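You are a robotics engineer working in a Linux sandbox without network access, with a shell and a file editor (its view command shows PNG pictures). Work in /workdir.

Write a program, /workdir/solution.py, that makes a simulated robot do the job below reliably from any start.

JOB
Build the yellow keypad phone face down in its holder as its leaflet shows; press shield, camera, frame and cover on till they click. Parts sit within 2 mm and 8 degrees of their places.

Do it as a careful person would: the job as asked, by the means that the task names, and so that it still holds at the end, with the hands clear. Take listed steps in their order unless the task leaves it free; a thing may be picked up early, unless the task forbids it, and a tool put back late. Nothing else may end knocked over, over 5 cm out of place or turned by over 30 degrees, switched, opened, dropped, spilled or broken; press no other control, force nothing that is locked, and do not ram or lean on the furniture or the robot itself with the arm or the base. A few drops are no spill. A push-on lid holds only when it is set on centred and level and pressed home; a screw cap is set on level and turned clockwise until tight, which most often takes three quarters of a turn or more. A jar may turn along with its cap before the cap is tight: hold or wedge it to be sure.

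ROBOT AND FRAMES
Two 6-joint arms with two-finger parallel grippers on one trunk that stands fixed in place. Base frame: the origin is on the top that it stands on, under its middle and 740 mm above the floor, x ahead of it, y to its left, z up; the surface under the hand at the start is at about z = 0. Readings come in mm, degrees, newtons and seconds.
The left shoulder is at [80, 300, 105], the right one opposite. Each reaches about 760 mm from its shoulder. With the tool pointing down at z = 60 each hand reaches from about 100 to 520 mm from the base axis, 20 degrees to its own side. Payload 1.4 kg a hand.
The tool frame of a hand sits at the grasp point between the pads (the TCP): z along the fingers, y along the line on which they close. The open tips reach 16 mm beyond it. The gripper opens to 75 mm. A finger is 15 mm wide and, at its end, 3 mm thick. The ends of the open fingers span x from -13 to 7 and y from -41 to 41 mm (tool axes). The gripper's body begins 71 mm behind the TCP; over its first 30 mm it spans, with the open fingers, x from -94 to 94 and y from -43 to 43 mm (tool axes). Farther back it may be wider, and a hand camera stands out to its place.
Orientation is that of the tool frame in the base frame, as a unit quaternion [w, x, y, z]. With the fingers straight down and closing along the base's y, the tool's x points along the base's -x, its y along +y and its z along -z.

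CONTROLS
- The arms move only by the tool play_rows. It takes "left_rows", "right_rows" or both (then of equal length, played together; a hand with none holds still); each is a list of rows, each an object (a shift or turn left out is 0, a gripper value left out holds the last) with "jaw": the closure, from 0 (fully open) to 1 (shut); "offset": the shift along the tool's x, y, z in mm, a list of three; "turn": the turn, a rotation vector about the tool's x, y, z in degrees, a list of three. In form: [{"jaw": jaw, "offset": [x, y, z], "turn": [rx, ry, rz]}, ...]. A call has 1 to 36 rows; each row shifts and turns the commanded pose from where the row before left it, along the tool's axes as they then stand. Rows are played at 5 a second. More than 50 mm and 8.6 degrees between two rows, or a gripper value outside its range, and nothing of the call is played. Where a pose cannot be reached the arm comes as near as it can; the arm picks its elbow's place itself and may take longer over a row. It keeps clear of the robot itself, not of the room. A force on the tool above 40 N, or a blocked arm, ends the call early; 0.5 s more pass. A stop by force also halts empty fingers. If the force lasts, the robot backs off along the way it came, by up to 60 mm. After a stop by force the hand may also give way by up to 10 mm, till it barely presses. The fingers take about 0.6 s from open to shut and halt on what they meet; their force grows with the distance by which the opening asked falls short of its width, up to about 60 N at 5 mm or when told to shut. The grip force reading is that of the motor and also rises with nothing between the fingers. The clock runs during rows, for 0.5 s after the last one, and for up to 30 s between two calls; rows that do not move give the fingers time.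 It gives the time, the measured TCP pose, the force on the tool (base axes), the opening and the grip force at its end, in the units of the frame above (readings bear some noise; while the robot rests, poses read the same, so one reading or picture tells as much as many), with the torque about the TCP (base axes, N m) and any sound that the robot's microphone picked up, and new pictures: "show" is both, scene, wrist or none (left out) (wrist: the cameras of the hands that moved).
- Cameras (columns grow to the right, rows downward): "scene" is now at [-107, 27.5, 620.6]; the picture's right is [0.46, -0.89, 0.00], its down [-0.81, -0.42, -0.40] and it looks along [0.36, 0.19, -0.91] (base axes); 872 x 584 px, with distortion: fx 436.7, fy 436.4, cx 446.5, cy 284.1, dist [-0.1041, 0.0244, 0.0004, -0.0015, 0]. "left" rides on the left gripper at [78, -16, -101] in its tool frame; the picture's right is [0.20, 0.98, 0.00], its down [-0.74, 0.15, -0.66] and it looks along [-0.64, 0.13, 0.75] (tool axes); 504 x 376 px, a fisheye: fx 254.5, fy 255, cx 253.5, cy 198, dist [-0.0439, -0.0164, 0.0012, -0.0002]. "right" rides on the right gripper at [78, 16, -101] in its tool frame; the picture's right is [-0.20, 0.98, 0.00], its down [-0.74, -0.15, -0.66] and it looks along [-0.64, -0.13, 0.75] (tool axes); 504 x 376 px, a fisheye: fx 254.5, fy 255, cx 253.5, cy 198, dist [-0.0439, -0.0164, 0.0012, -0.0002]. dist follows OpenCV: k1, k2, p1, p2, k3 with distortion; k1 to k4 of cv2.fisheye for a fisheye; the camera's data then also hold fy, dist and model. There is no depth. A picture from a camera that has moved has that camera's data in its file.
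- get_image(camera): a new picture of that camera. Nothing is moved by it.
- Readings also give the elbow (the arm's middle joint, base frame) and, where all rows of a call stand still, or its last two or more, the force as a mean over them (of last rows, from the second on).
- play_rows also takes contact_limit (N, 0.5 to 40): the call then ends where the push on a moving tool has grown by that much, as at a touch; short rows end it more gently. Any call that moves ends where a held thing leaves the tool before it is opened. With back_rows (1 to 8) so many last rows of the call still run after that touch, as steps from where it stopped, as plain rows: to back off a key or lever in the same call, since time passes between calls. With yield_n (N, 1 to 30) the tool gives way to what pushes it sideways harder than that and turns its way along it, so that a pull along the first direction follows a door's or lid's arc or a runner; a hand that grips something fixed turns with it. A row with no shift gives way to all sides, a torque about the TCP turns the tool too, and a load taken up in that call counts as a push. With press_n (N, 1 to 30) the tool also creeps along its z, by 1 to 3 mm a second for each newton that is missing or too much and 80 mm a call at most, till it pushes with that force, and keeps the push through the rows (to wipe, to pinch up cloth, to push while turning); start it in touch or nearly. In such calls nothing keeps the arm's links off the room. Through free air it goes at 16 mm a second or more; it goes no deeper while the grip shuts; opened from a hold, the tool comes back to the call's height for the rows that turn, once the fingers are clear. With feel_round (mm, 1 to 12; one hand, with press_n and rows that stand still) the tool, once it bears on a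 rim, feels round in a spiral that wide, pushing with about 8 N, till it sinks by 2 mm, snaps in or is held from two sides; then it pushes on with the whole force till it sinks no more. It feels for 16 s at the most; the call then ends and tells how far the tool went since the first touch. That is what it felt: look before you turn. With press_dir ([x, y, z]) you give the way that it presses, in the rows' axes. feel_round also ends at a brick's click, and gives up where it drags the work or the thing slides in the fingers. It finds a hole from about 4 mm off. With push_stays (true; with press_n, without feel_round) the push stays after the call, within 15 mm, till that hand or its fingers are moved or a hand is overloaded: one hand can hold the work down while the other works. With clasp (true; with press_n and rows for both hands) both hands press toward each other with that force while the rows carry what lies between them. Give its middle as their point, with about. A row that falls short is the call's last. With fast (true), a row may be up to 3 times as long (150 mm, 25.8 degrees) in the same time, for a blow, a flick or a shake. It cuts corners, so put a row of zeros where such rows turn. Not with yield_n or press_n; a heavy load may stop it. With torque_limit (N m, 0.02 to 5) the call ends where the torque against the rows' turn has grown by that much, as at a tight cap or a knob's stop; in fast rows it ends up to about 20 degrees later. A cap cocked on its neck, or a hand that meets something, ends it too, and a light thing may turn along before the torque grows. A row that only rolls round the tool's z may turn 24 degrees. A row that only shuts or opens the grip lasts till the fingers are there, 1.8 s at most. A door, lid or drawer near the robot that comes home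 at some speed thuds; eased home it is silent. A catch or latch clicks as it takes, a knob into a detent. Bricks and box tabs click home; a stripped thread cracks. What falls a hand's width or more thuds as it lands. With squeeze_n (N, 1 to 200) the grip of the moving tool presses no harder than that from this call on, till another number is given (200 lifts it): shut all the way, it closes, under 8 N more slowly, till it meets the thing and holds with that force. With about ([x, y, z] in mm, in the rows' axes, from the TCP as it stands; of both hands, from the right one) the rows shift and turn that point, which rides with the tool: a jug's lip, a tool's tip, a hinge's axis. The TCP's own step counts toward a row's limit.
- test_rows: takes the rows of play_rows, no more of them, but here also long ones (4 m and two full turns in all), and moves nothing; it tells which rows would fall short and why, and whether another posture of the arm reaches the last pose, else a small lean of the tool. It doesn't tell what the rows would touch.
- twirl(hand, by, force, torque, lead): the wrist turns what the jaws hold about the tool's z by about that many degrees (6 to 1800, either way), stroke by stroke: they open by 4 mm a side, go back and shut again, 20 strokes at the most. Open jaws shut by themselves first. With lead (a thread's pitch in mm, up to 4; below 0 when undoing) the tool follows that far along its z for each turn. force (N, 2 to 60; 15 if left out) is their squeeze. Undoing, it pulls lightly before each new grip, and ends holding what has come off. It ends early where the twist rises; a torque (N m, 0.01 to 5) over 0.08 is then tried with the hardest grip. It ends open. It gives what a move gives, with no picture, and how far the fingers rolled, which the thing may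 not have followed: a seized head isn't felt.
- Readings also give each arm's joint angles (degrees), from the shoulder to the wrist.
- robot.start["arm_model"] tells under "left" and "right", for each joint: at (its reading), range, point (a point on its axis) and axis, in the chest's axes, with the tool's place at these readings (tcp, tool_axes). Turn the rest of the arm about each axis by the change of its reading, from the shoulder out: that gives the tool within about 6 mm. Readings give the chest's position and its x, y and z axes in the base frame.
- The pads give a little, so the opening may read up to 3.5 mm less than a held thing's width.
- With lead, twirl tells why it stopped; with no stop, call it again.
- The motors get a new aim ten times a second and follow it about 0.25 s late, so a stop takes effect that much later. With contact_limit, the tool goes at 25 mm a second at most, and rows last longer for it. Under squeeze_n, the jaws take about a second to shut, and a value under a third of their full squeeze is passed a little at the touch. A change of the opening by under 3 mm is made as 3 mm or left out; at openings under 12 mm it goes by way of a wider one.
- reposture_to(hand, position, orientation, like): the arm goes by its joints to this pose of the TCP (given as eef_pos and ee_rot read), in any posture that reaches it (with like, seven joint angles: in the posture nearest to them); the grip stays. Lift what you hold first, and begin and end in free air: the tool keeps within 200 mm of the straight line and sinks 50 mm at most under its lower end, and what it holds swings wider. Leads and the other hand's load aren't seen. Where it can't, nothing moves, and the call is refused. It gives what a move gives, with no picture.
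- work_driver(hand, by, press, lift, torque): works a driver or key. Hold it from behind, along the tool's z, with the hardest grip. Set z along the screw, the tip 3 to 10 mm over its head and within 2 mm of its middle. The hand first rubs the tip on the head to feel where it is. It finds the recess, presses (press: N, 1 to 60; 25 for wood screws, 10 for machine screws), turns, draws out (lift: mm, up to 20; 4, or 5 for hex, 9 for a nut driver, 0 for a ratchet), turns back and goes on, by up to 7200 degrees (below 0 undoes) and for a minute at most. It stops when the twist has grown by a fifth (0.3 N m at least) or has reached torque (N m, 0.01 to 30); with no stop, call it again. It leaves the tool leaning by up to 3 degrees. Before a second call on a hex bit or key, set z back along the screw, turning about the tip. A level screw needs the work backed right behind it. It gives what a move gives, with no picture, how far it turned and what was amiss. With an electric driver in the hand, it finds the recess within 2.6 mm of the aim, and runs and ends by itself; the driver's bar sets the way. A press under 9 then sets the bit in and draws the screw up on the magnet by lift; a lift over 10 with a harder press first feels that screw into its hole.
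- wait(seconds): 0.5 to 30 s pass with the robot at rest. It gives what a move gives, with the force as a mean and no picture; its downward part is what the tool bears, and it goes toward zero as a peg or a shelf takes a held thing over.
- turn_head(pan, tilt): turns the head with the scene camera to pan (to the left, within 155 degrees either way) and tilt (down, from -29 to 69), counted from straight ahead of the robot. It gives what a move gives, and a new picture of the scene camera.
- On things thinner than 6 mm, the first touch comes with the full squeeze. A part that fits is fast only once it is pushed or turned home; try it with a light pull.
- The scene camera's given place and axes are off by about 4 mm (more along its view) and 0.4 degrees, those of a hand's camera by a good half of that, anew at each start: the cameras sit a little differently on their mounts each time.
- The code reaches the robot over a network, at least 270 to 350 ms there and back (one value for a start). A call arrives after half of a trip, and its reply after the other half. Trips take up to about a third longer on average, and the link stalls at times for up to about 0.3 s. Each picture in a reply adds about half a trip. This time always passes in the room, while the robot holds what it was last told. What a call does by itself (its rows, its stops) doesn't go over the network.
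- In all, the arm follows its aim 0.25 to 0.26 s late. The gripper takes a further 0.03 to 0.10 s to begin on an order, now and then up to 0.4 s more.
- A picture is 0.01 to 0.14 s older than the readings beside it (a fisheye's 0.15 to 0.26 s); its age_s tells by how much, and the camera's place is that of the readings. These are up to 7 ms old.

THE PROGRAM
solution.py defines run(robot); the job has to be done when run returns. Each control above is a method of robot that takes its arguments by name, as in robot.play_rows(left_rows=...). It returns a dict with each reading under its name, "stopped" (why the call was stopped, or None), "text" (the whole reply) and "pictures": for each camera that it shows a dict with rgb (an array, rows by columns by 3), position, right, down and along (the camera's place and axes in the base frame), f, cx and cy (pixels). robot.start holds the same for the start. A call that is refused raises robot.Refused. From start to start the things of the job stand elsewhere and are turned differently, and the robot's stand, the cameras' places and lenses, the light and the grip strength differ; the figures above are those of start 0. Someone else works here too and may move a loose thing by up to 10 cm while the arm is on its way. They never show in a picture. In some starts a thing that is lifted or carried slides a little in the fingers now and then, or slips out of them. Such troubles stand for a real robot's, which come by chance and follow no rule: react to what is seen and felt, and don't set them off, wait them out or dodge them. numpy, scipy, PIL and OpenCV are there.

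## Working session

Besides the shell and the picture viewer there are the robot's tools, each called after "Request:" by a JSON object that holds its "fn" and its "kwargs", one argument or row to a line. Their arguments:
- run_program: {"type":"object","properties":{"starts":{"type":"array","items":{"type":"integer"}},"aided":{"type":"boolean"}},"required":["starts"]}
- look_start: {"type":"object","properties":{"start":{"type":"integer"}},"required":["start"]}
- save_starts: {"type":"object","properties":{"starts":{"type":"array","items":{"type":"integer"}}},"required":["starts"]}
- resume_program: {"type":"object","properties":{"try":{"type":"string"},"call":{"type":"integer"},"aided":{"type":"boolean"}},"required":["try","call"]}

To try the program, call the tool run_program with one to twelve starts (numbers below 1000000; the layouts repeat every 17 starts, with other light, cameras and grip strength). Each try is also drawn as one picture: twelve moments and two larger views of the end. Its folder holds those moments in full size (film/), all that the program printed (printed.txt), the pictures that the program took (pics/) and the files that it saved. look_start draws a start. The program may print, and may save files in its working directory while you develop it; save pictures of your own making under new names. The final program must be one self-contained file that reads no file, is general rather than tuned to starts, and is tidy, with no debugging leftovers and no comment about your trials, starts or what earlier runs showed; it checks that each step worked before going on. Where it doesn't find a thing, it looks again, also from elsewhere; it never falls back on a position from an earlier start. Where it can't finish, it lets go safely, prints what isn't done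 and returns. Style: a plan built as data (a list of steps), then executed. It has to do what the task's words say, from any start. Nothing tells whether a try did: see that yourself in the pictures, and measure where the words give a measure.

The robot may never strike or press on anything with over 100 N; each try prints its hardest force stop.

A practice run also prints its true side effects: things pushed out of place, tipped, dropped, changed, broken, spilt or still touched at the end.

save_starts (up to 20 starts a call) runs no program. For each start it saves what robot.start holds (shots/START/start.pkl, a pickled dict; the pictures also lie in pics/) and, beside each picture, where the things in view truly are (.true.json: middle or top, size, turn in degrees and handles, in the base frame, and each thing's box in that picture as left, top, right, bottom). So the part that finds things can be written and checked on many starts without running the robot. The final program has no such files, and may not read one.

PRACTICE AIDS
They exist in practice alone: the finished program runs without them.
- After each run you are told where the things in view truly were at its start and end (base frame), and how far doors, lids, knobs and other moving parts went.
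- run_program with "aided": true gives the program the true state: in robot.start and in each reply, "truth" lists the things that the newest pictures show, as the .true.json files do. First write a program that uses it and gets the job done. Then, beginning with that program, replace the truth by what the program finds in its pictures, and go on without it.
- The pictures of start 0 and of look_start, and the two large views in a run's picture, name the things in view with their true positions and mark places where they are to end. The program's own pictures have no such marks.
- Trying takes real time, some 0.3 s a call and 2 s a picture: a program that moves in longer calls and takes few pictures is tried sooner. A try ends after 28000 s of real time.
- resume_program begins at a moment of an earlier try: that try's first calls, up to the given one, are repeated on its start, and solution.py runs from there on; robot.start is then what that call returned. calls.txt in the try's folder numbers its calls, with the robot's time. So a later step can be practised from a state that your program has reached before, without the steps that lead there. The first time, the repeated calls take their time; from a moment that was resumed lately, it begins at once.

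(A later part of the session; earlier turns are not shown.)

Request:
{"fn": "run_program", "kwargs": {
  "starts": [49,50,47,48,51,52,54,55,56,57,59,60],
  "aided": true
}}

```text
start 49: the program ran to its end; ended at 2738 s after 495 calls; force stops 0; side effects: none; picture: runs/036_start49/film.png
truly, at the start (base frame, mm): front shell middle [256.0, -31.0, 18.0], turned -93.0 degrees; rubber keypad middle [288.0, -230.0, 16.0], turned -91.0 degrees; display module middle [164.0, -205.0, 2.0], turned -173.0 degrees; blue earpiece middle [265.0, -307.0, 15.0], turned -91.0 degrees; circuit board middle [260.0, 55.0, 15.0], turned -93.0 degrees; vibration motor middle [415.0, -309.0, 16.0], turned -91.0 degrees; ringer speaker middle [455.0, -310.0, 15.0], turned -91.0 degrees; sim card middle [493.0, -311.0, 13.0], turned -91.0 degrees; green battery middle [456.0, -233.0, 16.0], turned -91.0 degrees; shield can middle [388.0, -77.0, 2.0], turned 13.0 degrees; square camera middle [340.0, -308.0, 15.0], turned -91.0 degrees; inner frame middle [265.0, 141.0, 18.0], turned -93.0 degrees; battery cover middle [269.0, 227.0, 17.0], turned -93.0 degrees; small parts rack middle [378.0, -267.0, 7.0], turned -91.0 degrees; sim tray packet middle [305.0, 375.0, 14.0], turned -15.0 degrees; clamp nut middle [315.0, -405.0, 12.0], turned -90.0 degrees
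truly, at the end (base frame, mm): front shell middle [345.0, -130.0, 27.0], turned -90.0 degrees; circuit board middle [345.0, -131.0, 29.0], turned -90.0 degrees; vibration motor middle [378.0, -115.0, 31.0], turned -90.0 degrees; ringer speaker middle [455.0, -310.0, 15.0], turned -91.0 degrees; sim card middle [337.0, -136.0, 31.0], turned -145.0 degrees; green battery middle [456.0, -233.0, 16.0], turned -91.0 degrees; shield can middle [378.0, -138.0, 31.0], turned -90.0 degrees; square camera middle [398.0, -131.0, 31.0], turned 1.0 degrees; inner frame middle [265.0, 141.0, 18.0], turned -93.0 degrees; battery cover middle [269.0, 227.0, 17.0], turned -93.0 degrees; microscope camera middle [245.0, -470.0, 21.0], turned -90.0 degrees; zoom lens middle [330.0, -472.0, 48.0], turned -90.0 degrees; collar middle [240.0, -542.0, 6.0], turned -90.0 degrees; spacer tube middle [305.0, -542.0, 23.0], turned -90.0 degrees; adapter ring middle [240.0, -398.0, 12.0], turned -90.0 degrees; clamp nut middle [315.0, -405.0, 12.0], turned -90.0 degrees
Stopped: the sim is nowhere to be seen. Not done: fit sim, fit speaker, check motor lamp sim speaker, fit frame, press frame motor lamp sim speaker, fit battery, fit cover, press cover, check shell
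calls 496 troubles 2

start 50: the program ran to its end; ended at 1568 s after 468 calls; force stops 0; side effects: none; picture: runs/036_start50/film.png
truly, at the start (base frame, mm): front shell middle [367.0, 93.0, 18.0], turned -94.0 degrees; rubber keypad middle [275.0, -130.0, 16.0], turned -90.0 degrees; display module middle [390.0, -301.0, 2.0], turned 111.0 degrees; blue earpiece middle [253.0, -207.0, 15.0], turned -90.0 degrees; circuit board middle [374.0, 179.0, 15.0], turned -94.0 degrees; torch lamp middle [288.0, 29.0, 2.0], turned -23.0 degrees; vibration motor middle [403.0, -207.0, 16.0], turned -90.0 degrees; ringer speaker middle [443.0, -207.0, 15.0], turned -90.0 degrees; sim card middle [481.0, -207.0, 13.0], turned -90.0 degrees; green battery middle [443.0, -130.0, 16.0], turned -90.0 degrees; shield can middle [226.0, 48.0, 2.0], turned 112.0 degrees; square camera middle [328.0, -207.0, 15.0], turned -90.0 degrees; inner frame middle [381.0, 264.0, 18.0], turned -94.0 degrees; battery cover middle [387.0, 350.0, 17.0], turned -94.0 degrees; zoom lens middle [330.0, -372.0, 48.0], turned -90.0 degrees; housing rack middle [377.0, 221.0, 7.0], turned -94.0 degrees
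truly, at the end (base frame, mm): front shell middle [345.0, -30.0, 27.0], turned -90.0 degrees; inner frame middle [345.0, -30.0, 31.0], turned -90.0 degrees; battery cover middle [345.0, -30.0, 35.0], turned -90.0 degrees; collar middle [240.0, -442.0, 6.0], turned -90.0 degrees; spacer tube middle [305.0, -442.0, 23.0], turned -90.0 degrees; sim tray packet middle [305.0, 475.0, 14.0], turned -15.0 degrees; lamp bracket middle [297.0, -523.0, 10.0], turned -90.0 degrees; microscope camera middle [245.0, -370.0, 21.0], turned -90.0 degrees; zoom lens middle [330.0, -372.0, 48.0], turned -90.0 degrees; dimmer knob middle [365.0, -442.0, 9.0], turned -90.0 degrees; adapter ring middle [240.0, -298.0, 12.0], turned -90.0 degrees; clamp nut middle [315.0, -305.0, 12.0], turned -90.0 degrees; screen bracket middle [425.0, -464.0, 9.0], turned -90.0 degrees; microscope base middle [330.0, -670.0, 20.0], turned -90.0 degrees; housing rack middle [377.0, 221.0, 7.0], turned -94.0 degrees; solder paste middle [535.0, -365.0, 20.0], turned -90.0 degrees
calls 469 troubles 0

start 47: the program ran to its end; ended at 1491 s after 451 calls; force stops 0; side effects: none; picture: runs/036_start47/film.png
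truly, at the start (base frame, mm): front shell middle [295.0, 268.0, 18.0], turned -86.0 degrees; rubber keypad middle [204.0, 52.0, 16.0], turned -86.0 degrees; display module middle [466.0, 289.0, 2.0], turned 165.0 degrees; blue earpiece middle [188.0, -27.0, 15.0], turned -86.0 degrees; circuit board middle [289.0, 353.0, 15.0], turned -86.0 degrees; torch lamp middle [290.0, 19.0, 8.0], turned -111.0 degrees; vibration motor middle [337.0, -17.0, 16.0], turned -86.0 degrees; ringer speaker middle [377.0, -14.0, 15.0], turned -86.0 degrees; sim card middle [415.0, -11.0, 13.0], turned -86.0 degrees; green battery middle [372.0, 63.0, 16.0], turned -86.0 degrees; shield can middle [406.0, -118.0, 2.0], turned 31.0 degrees; square camera middle [262.0, -22.0, 15.0], turned -86.0 degrees; inner frame middle [284.0, 439.0, 18.0], turned -86.0 degrees; battery cover middle [278.0, 525.0, 17.0], turned -86.0 degrees; screen bracket middle [425.0, -264.0, 9.0], turned -90.0 degrees; dimmer knob middle [365.0, -242.0, 9.0], turned -90.0 degrees
truly, at the end (base frame, mm): front shell middle [345.0, 170.0, 27.0], turned -90.0 degrees; inner frame middle [345.0, 170.0, 31.0], turned -90.0 degrees; battery cover middle [345.0, 170.0, 35.0], turned -90.0 degrees; microscope base middle [330.0, -470.0, 20.0], turned -90.0 degrees; housing rack middle [286.0, 396.0, 7.0], turned -86.0 degrees; focus arm middle [296.0, -612.0, 20.0], turned -90.0 degrees; lamp bracket middle [297.0, -323.0, 10.0], turned -90.0 degrees; ring light middle [430.0, -612.0, 11.0], turned -90.0 degrees; spacer tube middle [305.0, -242.0, 23.0], turned -90.0 degrees; collar middle [240.0, -242.0, 6.0], turned -90.0 degrees; dimmer knob middle [365.0, -242.0, 9.0], turned -90.0 degrees; screen bracket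 middle [425.0, -264.0, 9.0], turned -90.0 degrees; microscope camera middle [245.0, -170.0, 21.0], turned -90.0 degrees; zoom lens middle [330.0, -172.0, 48.0], turned -90.0 degrees; microscope parts rack middle [352.0, -765.0, 11.0], turned -90.0 degrees; microscope leaflet middle [614.0, -450.0, 133.0], turned -90.0 degrees
calls 452 troubles 1

start 48: the program ran to its end; ended at 1717 s after 531 calls; force stops 0; side effects: none; picture: runs/036_start48/film.png
truly, at the start (base frame, mm): front shell middle [214.0, 11.0, 18.0], turned -101.0 degrees; rubber keypad middle [277.0, -222.0, 16.0], turned -95.0 degrees; display module middle [407.0, 33.0, 2.0], turned -98.0 degrees; blue earpiece middle [248.0, -297.0, 15.0], turned -95.0 degrees; circuit board middle [230.0, 95.0, 15.0], turned -101.0 degrees; vibration motor middle [398.0, -310.0, 16.0], turned -95.0 degrees; ringer speaker middle [438.0, -313.0, 15.0], turned -95.0 degrees; sim card middle [476.0, -317.0, 13.0], turned -95.0 degrees; green battery middle [445.0, -237.0, 16.0], turned -95.0 degrees; shield can middle [416.0, -377.0, 2.0], turned -29.0 degrees; square camera middle [323.0, -303.0, 15.0], turned -95.0 degrees; inner frame middle [246.0, 180.0, 18.0], turned -101.0 degrees; battery cover middle [262.0, 264.0, 17.0], turned -101.0 degrees; small parts rack middle [364.0, -265.0, 7.0], turned -95.0 degrees; sim tray packet middle [305.0, 375.0, 14.0], turned -15.0 degrees; clamp nut middle [315.0, -405.0, 12.0], turned -90.0 degrees
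truly, at the end (base frame, mm): front shell middle [345.0, -130.0, 27.0], turned -90.0 degrees; green battery middle [336.0, -130.0, 34.0], turned -90.0 degrees; inner frame middle [345.0, -130.0, 31.0], turned -90.0 degrees; battery cover middle [345.0, -130.0, 35.0], turned -90.0 degrees; microscope camera middle [245.0, -470.0, 21.0], turned -90.0 degrees; zoom lens middle [330.0, -472.0, 48.0], turned -90.0 degrees; collar middle [240.0, -542.0, 6.0], turned -90.0 degrees; spacer tube middle [305.0, -542.0, 23.0], turned -90.0 degrees; adapter ring middle [240.0, -398.0, 12.0], turned -90.0 degrees; clamp nut middle [315.0, -405.0, 12.0], turned -90.0 degrees; sim tray packet middle [305.0, 375.0, 14.0], turned -15.0 degrees; dimmer knob middle [365.0, -542.0, 9.0], turned -90.0 degrees; lamp bracket middle [297.0, -623.0, 10.0], turned -90.0 degrees; screen bracket middle [425.0, -564.0, 9.0], turned -90.0 degrees; small parts rack middle [364.0, -265.0, 7.0], turned -95.0 degrees; solder paste middle [535.0, -465.0, 20.0], turned -90.0 degrees
calls 532 troubles 1

start 51: the program ran to its end; ended at 1605 s after 301 calls; force stops 0; side effects: none; picture: runs/036_start51/film.png
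truly, at the start (base frame, mm): front shell middle [295.0, 276.0, 18.0], turned -74.0 degrees; rubber keypad middle [273.0, 41.0, 16.0], turned -87.0 degrees; display module middle [162.0, 165.0, 2.0], turned -85.0 degrees; blue earpiece middle [255.0, -37.0, 15.0], turned -87.0 degrees; circuit board middle [271.0, 359.0, 15.0], turned -74.0 degrees; torch lamp middle [457.0, -27.0, 8.0], turned 88.0 degrees; vibration motor middle [405.0, -29.0, 16.0], turned -87.0 degrees; ringer speaker middle [445.0, -27.0, 15.0], turned -87.0 degrees; sim card middle [483.0, -25.0, 13.0], turned -87.0 degrees; green battery middle [441.0, 50.0, 16.0], turned -87.0 degrees; shield can middle [425.0, 242.0, 2.0], turned -6.0 degrees; square camera middle [330.0, -33.0, 15.0], turned -87.0 degrees; inner frame middle [247.0, 442.0, 18.0], turned -74.0 degrees; battery cover middle [222.0, 524.0, 17.0], turned -74.0 degrees; screen bracket middle [425.0, -264.0, 9.0], turned -90.0 degrees; dimmer knob middle [365.0, -242.0, 9.0], turned -90.0 degrees
truly, at the end (base frame, mm): front shell middle [345.0, 170.0, 27.0], turned -90.0 degrees; rubber keypad middle [313.0, 170.0, 25.0], turned -90.0 degrees; display module middle [366.0, 170.0, 25.0], turned -90.0 degrees; blue earpiece middle [400.0, 170.0, 25.0], turned -90.0 degrees; circuit board middle [351.0, 218.0, 17.0], turned -86.0 degrees; vibration motor middle [405.0, -29.0, 16.0], turned -87.0 degrees; ringer speaker middle [445.0, -27.0, 15.0], turned -87.0 degrees; sim card middle [483.0, -25.0, 13.0], turned -87.0 degrees; green battery middle [441.0, 50.0, 16.0], turned -87.0 degrees; shield can middle [427.0, 243.0, 2.0], turned -6.0 degrees; square camera middle [330.0, -33.0, 15.0], turned -87.0 degrees; inner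 frame middle [247.0, 442.0, 18.0], turned -74.0 degrees; battery cover middle [222.0, 524.0, 17.0], turned -74.0 degrees; housing rack middle [259.0, 400.0, 7.0], turned -74.0 degrees; microscope base middle [330.0, -470.0, 20.0], turned -90.0 degrees; focus arm middle [296.0, -612.0, 20.0], turned -90.0 degrees
Stopped: the board does not go into its seat. Not done: fit board, fit camera, press camera, fit shield, press shield, fit motor, fit lamp, fit sim, fit speaker, check motor lamp sim speaker, fit frame, press frame motor lamp sim speaker, fit battery, fit cover, press cover, check shell
calls 302 troubles 16

start 52: the program ran to its end; ended at 1444 s after 476 calls; force stops 0; side effects: none; picture: runs/036_start52/film.png
truly, at the start (base frame, mm): front shell middle [387.0, 94.0, 18.0], turned -84.0 degrees; rubber keypad middle [184.0, -143.0, 16.0], turned -94.0 degrees; display module middle [455.0, -30.0, 6.0], turned -140.0 degrees; blue earpiece middle [156.0, -218.0, 15.0], turned -94.0 degrees; circuit board middle [378.0, 179.0, 15.0], turned -84.0 degrees; torch lamp middle [347.0, -212.0, 8.0], turned -12.0 degrees; vibration motor middle [306.0, -228.0, 16.0], turned -94.0 degrees; ringer speaker middle [346.0, -231.0, 15.0], turned -94.0 degrees; sim card middle [384.0, -233.0, 13.0], turned -94.0 degrees; green battery middle [351.0, -154.0, 16.0], turned -94.0 degrees; shield can middle [230.0, 27.0, 2.0], turned 141.0 degrees; square camera middle [231.0, -223.0, 15.0], turned -94.0 degrees; inner frame middle [369.0, 265.0, 18.0], turned -84.0 degrees; battery cover middle [361.0, 351.0, 17.0], turned -84.0 degrees; zoom lens middle [330.0, -372.0, 48.0], turned -90.0 degrees; housing rack middle [374.0, 222.0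, 7.0], turned -84.0 degrees
truly, at the end (base frame, mm): front shell middle [345.0, -30.0, 27.0], turned -90.0 degrees; inner frame middle [345.0, -30.0, 31.0], turned -90.0 degrees; battery cover middle [345.0, -30.0, 35.0], turned -90.0 degrees; collar middle [240.0, -442.0, 6.0], turned -90.0 degrees; spacer tube middle [305.0, -442.0, 23.0], turned -90.0 degrees; sim tray packet middle [305.0, 475.0, 14.0], turned -15.0 degrees; microscope camera middle [245.0, -370.0, 21.0], turned -90.0 degrees; lamp bracket middle [297.0, -523.0, 10.0], turned -90.0 degrees; zoom lens middle [330.0, -372.0, 48.0], turned -90.0 degrees; dimmer knob middle [365.0, -442.0, 9.0], turned -90.0 degrees; adapter ring middle [240.0, -298.0, 12.0], turned -90.0 degrees; clamp nut middle [315.0, -305.0, 12.0], turned -90.0 degrees; screen bracket middle [425.0, -464.0, 9.0], turned -90.0 degrees; microscope base middle [330.0, -670.0, 20.0], turned -90.0 degrees; housing rack middle [374.0, 222.0, 7.0], turned -84.0 degrees; small parts rack middle [271.0, -184.0, 7.0], turned -94.0 degrees
calls 477 troubles 0

start 54: the program ran to its end; ended at 1417 s after 429 calls; force stops 0; side effects: none; picture: runs/036_start54/film.png
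truly, at the start (base frame, mm): front shell middle [370.0, -18.0, 18.0], turned -88.0 degrees; rubber keypad middle [277.0, -243.0, 16.0], turned -91.0 degrees; display module middle [182.0, -55.0, 2.0], turned -36.0 degrees; blue earpiece middle [254.0, -319.0, 15.0], turned -91.0 degrees; circuit board middle [367.0, 68.0, 15.0], turned -88.0 degrees; torch lamp middle [205.0, -221.0, 2.0], turned -97.0 degrees; vibration motor middle [404.0, -321.0, 16.0], turned -91.0 degrees; ringer speaker middle [444.0, -322.0, 15.0], turned -91.0 degrees; sim card middle [482.0, -322.0, 13.0], turned -91.0 degrees; green battery middle [445.0, -245.0, 16.0], turned -91.0 degrees; shield can middle [211.0, -121.0, 2.0], turned -55.0 degrees; square camera middle [329.0, -320.0, 15.0], turned -91.0 degrees; inner frame middle [365.0, 154.0, 18.0], turned -88.0 degrees; battery cover middle [362.0, 240.0, 17.0], turned -88.0 degrees; small parts rack middle [367.0, -279.0, 7.0], turned -91.0 degrees; sim tray packet middle [305.0, 375.0, 14.0], turned -15.0 degrees
truly, at the end (base frame, mm): front shell middle [345.0, -130.0, 27.0], turned -90.0 degrees; circuit board middle [344.0, -130.0, 29.0], turned -90.0 degrees; green battery middle [336.0, -130.0, 34.0], turned -90.0 degrees; inner frame middle [345.0, -130.0, 31.0], turned -90.0 degrees; battery cover middle [345.0, -130.0, 35.0], turned -90.0 degrees; microscope camera middle [245.0, -470.0, 21.0], turned -90.0 degrees; zoom lens middle [330.0, -472.0, 48.0], turned -90.0 degrees; collar middle [240.0, -542.0, 6.0], turned -90.0 degrees; spacer tube middle [305.0, -542.0, 23.0], turned -90.0 degrees; adapter ring middle [240.0, -398.0, 12.0], turned -90.0 degrees; clamp nut middle [315.0, -405.0, 12.0], turned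 -90.0 degrees; sim tray packet middle [305.0, 375.0, 14.0], turned -15.0 degrees; dimmer knob middle [365.0, -542.0, 9.0], turned -90.0 degrees; lamp bracket middle [297.0, -623.0, 10.0], turned -90.0 degrees; screen bracket middle [425.0, -564.0, 9.0], turned -90.0 degrees; small parts rack middle [367.0, -279.0, 7.0], turned -91.0 degrees
calls 430 troubles 2

start 55: the program ran to its end; ended at 1766 s after 540 calls; force stops 0; side effects: none; picture: runs/036_start55/film.png
truly, at the start (base frame, mm): front shell middle [368.0, 91.0, 18.0], turned -92.0 degrees; rubber keypad middle [202.0, -132.0, 16.0], turned -87.0 degrees; display module middle [135.0, -206.0, 5.0], turned 100.0 degrees; blue earpiece middle [183.0, -210.0, 15.0], turned -87.0 degrees; circuit board middle [371.0, 177.0, 15.0], turned -92.0 degrees; torch lamp middle [485.0, -22.0, 2.0], turned -89.0 degrees; vibration motor middle [333.0, -203.0, 16.0], turned -87.0 degrees; ringer speaker middle [373.0, -201.0, 15.0], turned -87.0 degrees; sim card middle [411.0, -200.0, 13.0], turned -87.0 degrees; green battery middle [370.0, -125.0, 16.0], turned -87.0 degrees; shield can middle [483.0, -122.0, 2.0], turned 33.0 degrees; square camera middle [258.0, -206.0, 15.0], turned -87.0 degrees; inner frame middle [374.0, 263.0, 18.0], turned -92.0 degrees; battery cover middle [377.0, 349.0, 17.0], turned -92.0 degrees; zoom lens middle [330.0, -372.0, 48.0], turned -90.0 degrees; housing rack middle [373.0, 220.0, 7.0], turned -92.0 degrees
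truly, at the end (base frame, mm): front shell middle [345.0, -30.0, 27.0], turned -90.0 degrees; inner frame middle [345.0, -30.0, 31.0], turned -90.0 degrees; battery cover middle [345.0, -30.0, 35.0], turned -90.0 degrees; spacer tube middle [305.0, -442.0, 23.0], turned -90.0 degrees; collar middle [240.0, -442.0, 6.0], turned -90.0 degrees; sim tray packet middle [305.0, 475.0, 14.0], turned -15.0 degrees; lamp bracket middle [297.0, -523.0, 10.0], turned -90.0 degrees; microscope camera middle [245.0, -370.0, 21.0], turned -90.0 degrees; zoom lens middle [330.0, -372.0, 48.0], turned -90.0 degrees; dimmer knob middle [365.0, -442.0, 9.0], turned -90.0 degrees; adapter ring middle [240.0, -298.0, 12.0], turned -90.0 degrees; clamp nut middle [315.0, -305.0, 12.0], turned -90.0 degrees; screen bracket middle [425.0, -464.0, 9.0], turned -90.0 degrees; microscope base middle [330.0, -670.0, 20.0], turned -90.0 degrees; housing rack middle [373.0, 220.0, 7.0], turned -92.0 degrees; solder paste middle [535.0, -365.0, 20.0], turned -90.0 degrees
calls 541 troubles 1

start 56: the program ran to its end; ended at 1887 s after 568 calls; force stops 1, the hardest at 40 N; side effects: none; picture: runs/036_start56/film.png
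truly, at the start (base frame, mm): front shell middle [218.0, 36.0, 18.0], turned -100.0 degrees; rubber keypad middle [264.0, -170.0, 16.0], turned -90.0 degrees; display module middle [125.0, -135.0, 2.0], turned -56.0 degrees; blue earpiece middle [242.0, -247.0, 15.0], turned -90.0 degrees; circuit board middle [232.0, 120.0, 15.0], turned -100.0 degrees; torch lamp middle [189.0, -299.0, 2.0], turned -135.0 degrees; vibration motor middle [392.0, -248.0, 16.0], turned -90.0 degrees; ringer speaker middle [432.0, -248.0, 15.0], turned -90.0 degrees; sim card middle [470.0, -248.0, 13.0], turned -90.0 degrees; green battery middle [432.0, -171.0, 16.0], turned -90.0 degrees; shield can middle [252.0, -270.0, 8.0], turned 86.0 degrees; square camera middle [317.0, -248.0, 15.0], turned -90.0 degrees; inner frame middle [247.0, 205.0, 18.0], turned -100.0 degrees; battery cover middle [261.0, 290.0, 17.0], turned -100.0 degrees; clamp nut middle [315.0, -355.0, 12.0], turned -90.0 degrees; small parts rack middle [354.0, -206.0, 7.0], turned -90.0 degrees
truly, at the end (base frame, mm): front shell middle [345.0, -80.0, 27.0], turned -90.0 degrees; inner frame middle [345.0, -80.0, 31.0], turned -90.0 degrees; battery cover middle [345.0, -80.0, 35.0], turned -90.0 degrees; microscope camera middle [245.0, -420.0, 21.0], turned -90.0 degrees; spacer tube middle [305.0, -492.0, 23.0], turned -90.0 degrees; collar middle [240.0, -492.0, 6.0], turned -90.0 degrees; zoom lens middle [330.0, -422.0, 48.0], turned -90.0 degrees; sim tray packet middle [305.0, 425.0, 14.0], turned -15.0 degrees; lamp bracket middle [297.0, -573.0, 10.0], turned -90.0 degrees; adapter ring middle [240.0, -348.0, 12.0], turned -90.0 degrees; dimmer knob middle [365.0, -492.0, 9.0], turned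 -90.0 degrees; clamp nut middle [315.0, -355.0, 12.0], turned -90.0 degrees; screen bracket middle [425.0, -514.0, 9.0], turned -90.0 degrees; microscope base middle [330.0, -720.0, 20.0], turned -90.0 degrees; solder paste middle [535.0, -415.0, 20.0], turned -90.0 degrees; small parts rack middle [354.0, -206.0, 7.0], turned -90.0 degrees
calls 569 troubles 2

start 57: the program ran to its end; ended at 2246 s after 607 calls; force stops 0; side effects: none; picture: runs/036_start57/film.png
truly, at the start (base frame, mm): front shell middle [416.0, -39.0, 18.0], turned -92.0 degrees; rubber keypad middle [283.0, -230.0, 16.0], turned -91.0 degrees; display module middle [122.0, -184.0, 2.0], turned -43.0 degrees; blue earpiece middle [260.0, -307.0, 15.0], turned -91.0 degrees; circuit board middle [418.0, 47.0, 15.0], turned -92.0 degrees; torch lamp middle [408.0, 9.0, 8.0], turned 17.0 degrees; vibration motor middle [410.0, -309.0, 16.0], turned -91.0 degrees; ringer speaker middle [450.0, -309.0, 15.0], turned -91.0 degrees; sim card middle [488.0, -310.0, 13.0], turned -91.0 degrees; green battery middle [451.0, -232.0, 16.0], turned -91.0 degrees; shield can middle [483.0, -332.0, 8.0], turned -36.0 degrees; square camera middle [335.0, -308.0, 15.0], turned -91.0 degrees; inner frame middle [420.0, 133.0, 18.0], turned -92.0 degrees; battery cover middle [423.0, 219.0, 17.0], turned -92.0 degrees; small parts rack middle [372.0, -266.0, 7.0], turned -91.0 degrees; sim tray packet middle [305.0, 375.0, 14.0], turned -15.0 degrees
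truly, at the end (base frame, mm): front shell middle [345.0, -130.0, 27.0], turned -90.0 degrees; circuit board middle [345.0, -130.0, 29.0], turned -90.0 degrees; green battery middle [336.0, -130.0, 34.0], turned -90.0 degrees; inner frame middle [345.0, -130.0, 31.0], turned -90.0 degrees; battery cover middle [345.0, -130.0, 35.0], turned -90.0 degrees; microscope camera middle [245.0, -470.0, 21.0], turned -90.0 degrees; zoom lens middle [330.0, -472.0, 48.0], turned -90.0 degrees; collar middle [240.0, -542.0, 6.0], turned -90.0 degrees; spacer tube middle [305.0, -542.0, 23.0], turned -90.0 degrees; adapter ring middle [240.0, -398.0, 12.0], turned -90.0 degrees; clamp nut middle [315.0, -405.0, 12.0], turned -90.0 degrees; sim tray packet middle [305.0, 375.0, 14.0], turned -15.0 degrees; dimmer knob middle [365.0, -542.0, 9.0], turned -90.0 degrees; lamp bracket middle [297.0, -623.0, 10.0], turned -90.0 degrees; screen bracket middle [425.0, -564.0, 9.0], turned -90.0 degrees; small parts rack middle [373.0, -266.0, 7.0], turned -91.0 degrees
calls 608 troubles 8

start 59: the program ran to its end; ended at 1579 s after 505 calls; force stops 0; side effects: none; picture: runs/036_start59/film.png
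truly, at the start (base frame, mm): front shell middle [259.0, -18.0, 18.0], turned -79.0 degrees; rubber keypad middle [290.0, -231.0, 16.0], turned -98.0 degrees; display module middle [374.0, -263.0, 14.0], turned 117.0 degrees; blue earpiece middle [258.0, -304.0, 15.0], turned -98.0 degrees; circuit board middle [242.0, 66.0, 15.0], turned -79.0 degrees; torch lamp middle [489.0, -120.0, 2.0], turned -32.0 degrees; vibration motor middle [406.0, -324.0, 16.0], turned -98.0 degrees; ringer speaker middle [446.0, -330.0, 15.0], turned -98.0 degrees; sim card middle [484.0, -335.0, 13.0], turned -98.0 degrees; green battery middle [456.0, -254.0, 16.0], turned -98.0 degrees; shield can middle [471.0, -354.0, 11.0], turned 1.0 degrees; square camera middle [332.0, -314.0, 15.0], turned -98.0 degrees; inner frame middle [225.0, 151.0, 18.0], turned -79.0 degrees; battery cover middle [208.0, 235.0, 17.0], turned -79.0 degrees; small parts rack middle [374.0, -278.0, 7.0], turned -98.0 degrees; sim tray packet middle [305.0, 375.0, 14.0], turned -15.0 degrees
truly, at the end (base frame, mm): front shell middle [345.0, -130.0, 27.0], turned -90.0 degrees; circuit board middle [344.0, -130.0, 29.0], turned -90.0 degrees; green battery middle [335.0, -130.0, 34.0], turned -90.0 degrees; inner frame middle [345.0, -130.0, 31.0], turned -90.0 degrees; battery cover middle [345.0, -130.0, 35.0], turned -90.0 degrees; microscope camera middle [245.0, -470.0, 21.0], turned -90.0 degrees; zoom lens middle [330.0, -472.0, 48.0], turned -90.0 degrees; spacer tube middle [305.0, -542.0, 23.0], turned -90.0 degrees; collar middle [240.0, -542.0, 6.0], turned -90.0 degrees; adapter ring middle [240.0, -398.0, 12.0], turned -90.0 degrees; clamp nut middle [315.0, -405.0, 12.0], turned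 -90.0 degrees; sim tray packet middle [305.0, 375.0, 14.0], turned -15.0 degrees; dimmer knob middle [365.0, -542.0, 9.0], turned -90.0 degrees; lamp bracket middle [297.0, -623.0, 10.0], turned -90.0 degrees; screen bracket middle [425.0, -564.0, 9.0], turned -90.0 degrees; small parts rack middle [374.0, -278.0, 7.0], turned -98.0 degrees
calls 506 troubles 2

start 60: the program ran to its end; ended at 1722 s after 534 calls; force stops 0; side effects: none; picture: runs/036_start60/film.png
truly, at the start (base frame, mm): front shell middle [411.0, 99.0, 18.0], turned -86.0 degrees; rubber keypad middle [174.0, -121.0, 16.0], turned -93.0 degrees; display module middle [224.0, 34.0, 2.0], turned -152.0 degrees; blue earpiece middle [149.0, -197.0, 15.0], turned -93.0 degrees; circuit board middle [405.0, 185.0, 15.0], turned -86.0 degrees; torch lamp middle [445.0, -80.0, 2.0], turned 87.0 degrees; vibration motor middle [299.0, -203.0, 16.0], turned -93.0 degrees; ringer speaker middle [338.0, -205.0, 15.0], turned -93.0 degrees; sim card middle [376.0, -207.0, 13.0], turned -93.0 degrees; green battery middle [342.0, -128.0, 16.0], turned -93.0 degrees; shield can middle [486.0, -42.0, 2.0], turned 74.0 degrees; square camera middle [224.0, -200.0, 15.0], turned -93.0 degrees; inner frame middle [398.0, 271.0, 18.0], turned -86.0 degrees; battery cover middle [392.0, 357.0, 17.0], turned -86.0 degrees; housing rack middle [402.0, 228.0, 7.0], turned -86.0 degrees; zoom lens middle [330.0, -372.0, 48.0], turned -90.0 degrees
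truly, at the end (base frame, mm): front shell middle [345.0, -30.0, 27.0], turned -90.0 degrees; inner frame middle [345.0, -30.0, 31.0], turned -90.0 degrees; battery cover middle [345.0, -30.0, 35.0], turned -90.0 degrees; collar middle [240.0, -442.0, 6.0], turned -90.0 degrees; spacer tube middle [305.0, -442.0, 23.0], turned -90.0 degrees; sim tray packet middle [305.0, 475.0, 14.0], turned -15.0 degrees; microscope camera middle [245.0, -370.0, 21.0], turned -90.0 degrees; lamp bracket middle [297.0, -523.0, 10.0], turned -90.0 degrees; zoom lens middle [330.0, -372.0, 48.0], turned -90.0 degrees; dimmer knob middle [365.0, -442.0, 9.0], turned -90.0 degrees; adapter ring middle [240.0, -298.0, 12.0], turned -90.0 degrees; clamp nut middle [315.0, -305.0, 12.0], turned -90.0 degrees; screen bracket middle [425.0, -464.0, 9.0], turned -90.0 degrees; microscope base middle [330.0, -670.0, 20.0], turned -90.0 degrees; housing rack middle [402.0, 228.0, 7.0], turned -86.0 degrees; solder paste middle [535.0, -365.0, 20.0], turned -90.0 degrees
calls 535 troubles 1
```

```bash
cd /workdir/runs; for s in 49 51; do echo "#### $s"; grep -v "   see" 036_start$s/lines.txt | awk '/===== fit (sim|board)/{p=1} /===== fit camera/{p=0} p' | grep -v scout | cut -c1-230 | head -70; done
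```

```text
#### 49
[141] ===== fit board
[141] right board kind (0, 90, 0) hold [ 0.    0.9  -0.85  0.    0.   90.  ] open 60 clear 5.98 to shell [ 0.   -0.1   6.15  0.    0.    0.  ] tip 0.00 cost 11.69
[149]   pick err [ 0.36  0.33  0.1  -0.19 -0.8   0.2 ]
[151]   in hand [ 0.15  0.02  0.23 -0.21 -0.88  0.2 ] 47.10
[152]   in hand [ 0.21  0.02  0.2  -0.24 -0.92  0.23] 47.10
[157]   lined [-0.99  1.59  9.51  1.23  0.71 -0.11] 3
[158]   down  [ 0.06 -0.42 -0.2  -0.49 -0.15  0.02] [ 0.03 -0.55] True [-1.4, -0.5, 1.6] [[344.0, -130.0, 29.0], [28.0, 31.0], -90.0, 0]
[164] RESULT board [ 0.24 -0.31 -0.15 -0.16 -0.29 -0.06] misfit 0.09 3 [[344.0, -130.0, 29.0], [28.0, 31.0], -90.0, 0]
[164]   propped board 0
[291] ===== fit sim
[291] right sim kind (0, 90, 0) hold [ 0.    0.89 -1.29  7.85 -7.85 89.75] open 37 clear 4.41 to board [  0.  -10.    1.1   0.    0.    0. ] tip 0.00 cost 30.43
[295]   pick err [ 0.03  0.02  0.39 -0.14 -0.06 -0.03]
[301]   in hand [-0.05  0.    0.6   0.03 -0.07 -0.04] 24.40
[302] TROUBLE the right arm stopped short: stopped in row 11 (right hand): the held thing left the tool; the commanded pose is now the measured one
[308]  confirm sim 0.36 [ 379.77 -138.59   32.34  -10.2    -8.29   87.77] 11.89 3 [[337.0, -136.0, 31.0], [29.0, 32.0], -145.0, 174]
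[311]  confirm sim 0.35 [ 380.06 -139.53   32.04   11.96   -9.88  -88.15] 14.02 3 [[337.0, -136.0, 31.0], [29.0, 32.0], -145.0, 174]
[314]  confirm sim 0.31 [ 337.98 -137.81   30.04   -9.03  -12.64 -142.76] 11.80 3 [[337.0, -136.0, 31.0], [29.0, 32.0], -145.0, 174]
[317]  confirm sim 0.35 [ 337.86 -137.76   29.93   -6.9   -23.25 -141.04] 18.50 3 [[337.0, -136.0, 31.0], [29.0, 32.0], -145.0, 174]
[324]  confirm sim 0.36 [ 379.74 -138.57   32.32   -6.64  -20.69   90.  ] 19.53 3 [[337.0, -136.0, 31.0], [29.0, 32.0], -145.0, 174]
[327]  confirm sim 0.36 [ 380.09 -139.6    32.02   10.88  -11.36  -88.54] 14.20 3 [[337.0, -136.0, 31.0], [29.0, 32.0], -145.0, 174]
[330]  confirm sim 0.34 [ 337.83 -137.78   30.26   -8.62  -12.3  -143.09] 11.40 3 [[337.0, -136.0, 31.0], [29.0, 32.0], -145.0, 174]
[333]  confirm sim 0.34 [ 338.   -137.87   29.92   -6.3    -6.09 -144.  ] 6.63 3 [[337.0, -136.0, 31.0], [29.0, 32.0], -145.0, 174]
[336]  confirm sim 0.23 [ 302.53 -300.97   12.27   10.17   -4.94  -92.71] 10.11 3 [[337.0, -136.0, 31.0], [29.0, 32.0], -145.0, 174]
[341]  confirm sim 0.43 [ 379.39 -138.94   33.34    9.81    0.15  -87.37] 8.89 3 [[337.0, -136.0, 31.0], [29.0, 32.0], -145.0, 174]
[344]  confirm sim 0.28 [ 379.49 -138.68   33.41    9.38   -0.5   -87.1 ] 8.51 3 [[337.0, -136.0, 31.0], [29.0, 32.0], -145.0, 174]
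[347]  confirm sim 0.41 [ 337.47 -137.8    30.04   -9.6   -22.04 -139.1 ] 18.49 3 [[337.0, -136.0, 31.0], [29.0, 32.0], -145.0, 174]
[350]  confirm sim 0.34 [ 337.61 -137.71   30.02  -11.24  -19.05 -138.08] 17.09 3 [[337.0, -136.0, 31.0], [29.0, 32.0], -145.0, 174]
[363]  confirm sim 0.34 [ 337.56 -137.6    30.51   -8.52  -21.56 -141.11] 17.69 3 [[337.0, -136.0, 31.0], [29.0, 32.0], -145.0, 174]
[366]  confirm sim 0.35 [ 337.83 -137.64   29.87   -6.17   -4.89 -144.39] 5.95 3 [[337.0, -136.0, 31.0], [29.0, 32.0], -145.0, 174]
[373]  confirm sim 0.39 [ 379.67 -138.     32.01   -9.55  -12.08   88.58] 13.90 3 [[337.0, -136.0, 31.0], [29.0, 32.0], -145.0, 174]
[376]  confirm sim 0.37 [ 379.8  -139.11   31.83   10.63   -8.82  -88.57] 12.47 3 [[337.0, -136.0, 31.0], [29.0, 32.0], -145.0, 174]
[379]  confirm sim 0.06 [ 269.15 -308.78    4.15    0.54    1.04    0.35] 1.17 3 [[337.0, -136.0, 31.0], [29.0, 32.0], -145.0, 174]
[382]  confirm sim 0.15 [ 430.01 -131.3     6.82  -39.81   -3.24   72.75] 37.19 3 [[337.0, -136.0, 31.0], [29.0, 32.0], -145.0, 174]
[395]  confirm sim 0.22 [ 413.14 -481.56   -0.34   11.57   -5.61  132.84] 10.15 3 [[337.0, -136.0, 31.0], [29.0, 32.0], -145.0, 174]
[398]  confirm sim 0.21 [ 302.49 -300.79   12.49    5.55   -7.68  -93.79] 8.45 3 [[337.0, -136.0, 31.0], [29.0, 32.0], -145.0, 174]
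[402]  confirm sim 0.08 [218.43 106.63  15.32  10.7    0.54  -0.31] 10.72 3 [[337.0, -136.0, 31.0], [29.0, 32.0], -145.0, 174]
[432]  confirm sim 0.06 [ 260.17 -404.06    2.02    1.3     6.47  170.94] 4.41 3 [[337.0, -136.0, 31.0], [29.0, 32.0], -145.0, 174]
[435]  confirm sim 0.41 [ 379.53 -139.26   31.82    8.93  -11.31  -88.88] 13.01 3 [[337.0, -136.0, 31.0], [29.0, 32.0], -145.0, 174]
[438]  confirm sim 0.36 [ 379.45 -139.04   31.83   12.62   -9.54  -88.29] 14.29 3 [[337.0, -136.0, 31.0], [29.0, 32.0], -145.0, 174]
[441]  confirm sim 0.37 [ 337.32 -137.6    30.43   -8.76  -24.84 -140.59] 20.12 3 [[337.0, -136.0, 31.0], [29.0, 32.0], -145.0, 174]
[444]  confirm sim 0.34 [ 337.51 -137.47   30.1    -7.59  -20.45 -141.83] 16.60 3 [[337.0, -136.0, 31.0], [29.0, 32.0], -145.0, 174]
[462]  confirm sim 0.14 [ 458.64 -325.07   11.05   21.75   22.41  -91.18] 27.96 3 [[337.0, -136.0, 31.0], [29.0, 32.0], -145.0, 174]
[478]  confirm sim 0.16 [ 457.37 -323.57   13.53   44.65   29.24  -73.72] 49.46 3 [[337.0, -136.0, 31.0], [29.0, 32.0], -145.0, 174]
[481]  confirm sim 0.38 [ 337.21 -137.58   30.43   -8.89  -21.07 -139.59] 17.55 3 [[337.0, -136.0, 31.0], [29.0, 32.0], -145.0, 174]
[484]  confirm sim 0.39 [ 337.13 -137.44   30.06   -2.49  -16.72 -143.27] 12.80 3 [[337.0, -136.0, 31.0], [29.0, 32.0], -145.0, 174]
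[487]  confirm sim 0.20 [ 267.52 -309.02   11.94    0.77   -4.96    2.24] 5.02 3 [[337.0, -136.0, 31.0], [29.0, 32.0], -145.0, 174]
[490]  confirm sim 0.40 [ 378.82 -138.46   33.43    9.1     0.39  -87.61] 8.24 3 [[337.0, -136.0, 31.0], [29.0, 32.0], -145.0, 174]
[493]  confirm sim 0.30 [ 378.98 -138.12   33.33    9.06   -0.85  -87.19] 8.24 3 [[337.0, -136.0, 31.0], [29.0, 32.0], -145.0, 174]
[493] TROUBLE None
[495] END cpu 1255.01 wall in calls 2444.79 all 4660.83
#### 51
[135] ===== fit board
[135] left board kind (0, 90, 0) hold [ 0.    0.9  -0.85  0.    0.   90.  ] open 60 clear 5.81 to shell [ 0.   -0.1   6.15  0.    0.    0.  ] tip 0.00 cost 5.84
[138]   pick err [-0.92 -0.13  0.09  0.06 -0.14  0.18]
[140]   in hand [-0.29 -0.04  0.98  0.09 -0.27  0.37] 47.10
[141] TROUBLE the left arm stopped short: stopped in row 9 (left hand): the held thing left the tool; the commanded pose is now the measured one
[153]  confirm board 0.55 [351.92 219.44  16.7  -28.68 -29.33 -80.16] 37.60 3 [[350.0, 219.0, 17.0], [0.0, 35.0], -83.0, 38]
[156]  confirm board 0.56 [351.93 219.43  16.58 -28.67 -29.5  -80.12] 37.71 3 [[350.0, 219.0, 17.0], [0.0, 35.0], -83.0, 38]
[156]  FOUND board holder [351.96 219.87  16.86 -28.68 -29.53 -80.12] [[350.0, 219.0, 17.0], [0.0, 35.0], -83.0, 38]
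[157] left board kind (0, 90, 0) hold [  0.     3.24   2.75  15.69 -15.69  89.  ] open 51.50 clear 0.30 to housing rack [43.   0.3 13.   0.   0.   0. ] tip 0.00 cost 69.79
[161]   feel board 0.99
[161]   pick err [-0.   -1.6   0.35 -0.93 -0.19  0.1 ]
[162] TROUBLE the fingers did not close on the board
[168]  confirm board 0.55 [352.41 215.56  16.42 -29.48 -28.17 -84.26] 37.03 3 [[351.0, 215.0, 17.0], [0.0, 35.0], -87.0, 37]
[168]  FOUND board holder [352.41 216.36  17.13 -29.48 -28.17 -84.26] [[351.0, 215.0, 17.0], [0.0, 35.0], -87.0, 37]
[168] left board kind (0, 90, 0) hold [ 0.    0.9   0.37  3.93 -3.93 89.94] open 51.50 clear 0.30 to shell [ 0.   -0.1   6.15  0.    0.    0.  ] tip 0.00 cost 55.69
[171]   feel board 1.38
[171]   pick err [-1.11 -0.42  0.41  0.01  0.24  0.17]
[172] TROUBLE the fingers did not close on the board
[178]  confirm board 0.53 [352.38 218.85  16.08 -30.89 -32.84 -82.3 ] 41.09 3 [[351.0, 218.0, 17.0], [0.0, 34.0], -86.0, 41]
[178]  FOUND board holder [352.34 219.31  16.47 -30.89 -32.84 -82.3 ] [[351.0, 218.0, 17.0], [0.0, 34.0], -86.0, 41]
[178] TROUBLE no hand can take the board
[187]  confirm board 0.55 [352.29 218.9   16.22 -30.95 -33.02 -82.29] 41.24 3 [[351.0, 218.0, 17.0], [0.0, 34.0], -86.0, 41]
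[190]  confirm board 0.54 [352.27 219.05  16.08 -30.77 -32.86 -82.31] 41.03 3 [[351.0, 218.0, 17.0], [0.0, 34.0], -86.0, 41]
[190]  FOUND board holder [352.23 219.53  16.5  -30.79 -32.86 -82.29] [[351.0, 218.0, 17.0], [0.0, 34.0], -86.0, 41]
[190] TROUBLE no hand can take the board
[199]  confirm board 0.56 [352.29 219.12  16.26 -30.97 -32.97 -82.26] 41.22 3 [[351.0, 218.0, 17.0], [0.0, 34.0], -86.0, 41]
[202]  confirm board 0.54 [352.32 219.18  15.99 -30.8  -32.83 -82.31] 41.03 3 [[351.0, 218.0, 17.0], [0.0, 34.0], -86.0, 41]
[202]  FOUND board holder [352.28 219.67  16.43 -30.82 -32.81 -82.29] [[351.0, 218.0, 17.0], [0.0, 34.0], -86.0, 41]
[202] TROUBLE no hand can take the board
[211]  confirm board 0.56 [352.21 219.22  16.3  -30.78 -32.82 -82.32] 41.01 3 [[351.0, 218.0, 17.0], [0.0, 34.0], -86.0, 41]
[214]  confirm board 0.53 [352.28 219.29  15.97 -30.75 -32.95 -82.33] 41.07 3 [[351.0, 218.0, 17.0], [0.0, 34.0], -86.0, 41]
[214]  FOUND board holder [352.25 219.82  16.46 -30.76 -32.93 -82.33] [[351.0, 218.0, 17.0], [0.0, 34.0], -86.0, 41]
[214] TROUBLE no hand can take the board
[223]  confirm board 0.56 [352.19 219.32  16.29 -30.91 -32.82 -82.26] 41.09 3 [[351.0, 218.0, 17.0], [0.0, 34.0], -86.0, 41]
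[226]  confirm board 0.53 [352.29 219.34  16.01 -30.88 -32.88 -82.33] 41.11 3 [[351.0, 218.0, 17.0], [0.0, 34.0], -86.0, 41]
[226]  FOUND board holder [352.26 219.8   16.44 -30.89 -32.88 -82.32] [[351.0, 218.0, 17.0], [0.0, 34.0], -86.0, 41]
[226] TROUBLE no hand can take the board
[235]  confirm board 0.56 [352.17 219.42  16.26 -30.89 -32.94 -82.27] 41.15 3 [[351.0, 218.0, 17.0], [0.0, 34.0], -86.0, 41]
[238]  confirm board 0.53 [352.21 219.36  16.11 -30.85 -32.95 -82.28] 41.14 3 [[351.0, 218.0, 17.0], [0.0, 34.0], -86.0, 41]
[238]  FOUND board holder [352.18 219.79  16.51 -30.87 -32.94 -82.28] [[351.0, 218.0, 17.0], [0.0, 34.0], -86.0, 41]
[238] TROUBLE no hand can take the board
[247]  confirm board 0.57 [352.17 219.52  16.27 -30.89 -32.95 -82.25] 41.16 3 [[351.0, 218.0, 17.0], [0.0, 34.0], -86.0, 41]
[250]  confirm board 0.54 [352.23 219.51  16.   -30.78 -33.   -82.34] 41.12 3 [[351.0, 218.0, 17.0], [0.0, 34.0], -86.0, 41]
[250]  FOUND board holder [352.19 220.02  16.49 -30.78 -32.99 -82.33] [[351.0, 218.0, 17.0], [0.0, 34.0], -86.0, 41]
[250] TROUBLE no hand can take the board
[259]  confirm board 0.57 [352.12 219.56  16.09 -30.89 -32.95 -82.26] 41.16 3 [[351.0, 218.0, 17.0], [0.0, 34.0], -86.0, 41]
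[262]  confirm board 0.53 [352.17 219.62  16.   -30.8  -32.95 -82.3 ] 41.10 3 [[351.0, 218.0, 17.0], [0.0, 34.0], -86.0, 41]
[262]  FOUND board holder [352.14 220.1   16.46 -30.8  -32.94 -82.3 ] [[351.0, 218.0, 17.0], [0.0, 34.0], -86.0, 41]
[262] TROUBLE no hand can take the board
[271]  confirm board 0.56 [352.1  219.65  16.32 -30.87 -32.94 -82.27] 41.14 3 [[351.0, 218.0, 17.0], [0.0, 34.0], -86.0, 41]
[274]  confirm board 0.54 [352.13 219.68  16.04 -30.82 -32.97 -82.31] 41.13 3 [[351.0, 218.0, 17.0], [0.0, 34.0], -86.0, 41]
[274]  FOUND board holder [352.1  220.14  16.47 -30.83 -32.97 -82.3 ] [[351.0, 218.0, 17.0], [0.0, 34.0], -86.0, 41]
[274] TROUBLE no hand can take the board
[283]  confirm board 0.57 [352.   219.73  16.24 -30.89 -32.95 -82.27] 41.16 3 [[351.0, 218.0, 17.0], [0.0, 34.0], -86.0, 41]
[286]  confirm board 0.55 [352.12 219.79  15.94 -30.91 -33.1  -82.28] 41.27 3 [[351.0, 218.0, 17.0], [0.0, 34.0], -86.0, 41]
[286]  FOUND board holder [352.09 220.27  16.4  -30.92 -33.09 -82.28] [[351.0, 218.0, 17.0], [0.0, 34.0], -86.0, 41]
[286] TROUBLE no hand can take the board
[295]  confirm board 0.55 [352.04 219.74  16.32 -30.88 -32.71 -82.28] 41.00 3 [[351.0, 218.0, 17.0], [0.0, 34.0], -86.0, 41]
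[298]  confirm board 0.54 [352.04 219.84  16.1  -30.85 -32.96 -82.27] 41.15 3 [[351.0, 218.0, 17.0], [0.0, 34.0], -86.0, 41]
[298]  FOUND board holder [352.01 220.25  16.5  -30.86 -32.96 -82.26] [[351.0, 218.0, 17.0], [0.0, 34.0], -86.0, 41]
[298] TROUBLE no hand can take the board
[299] TROUBLE None
[301] END cpu 816.13 wall in calls 1460.53 all 3395.63
```

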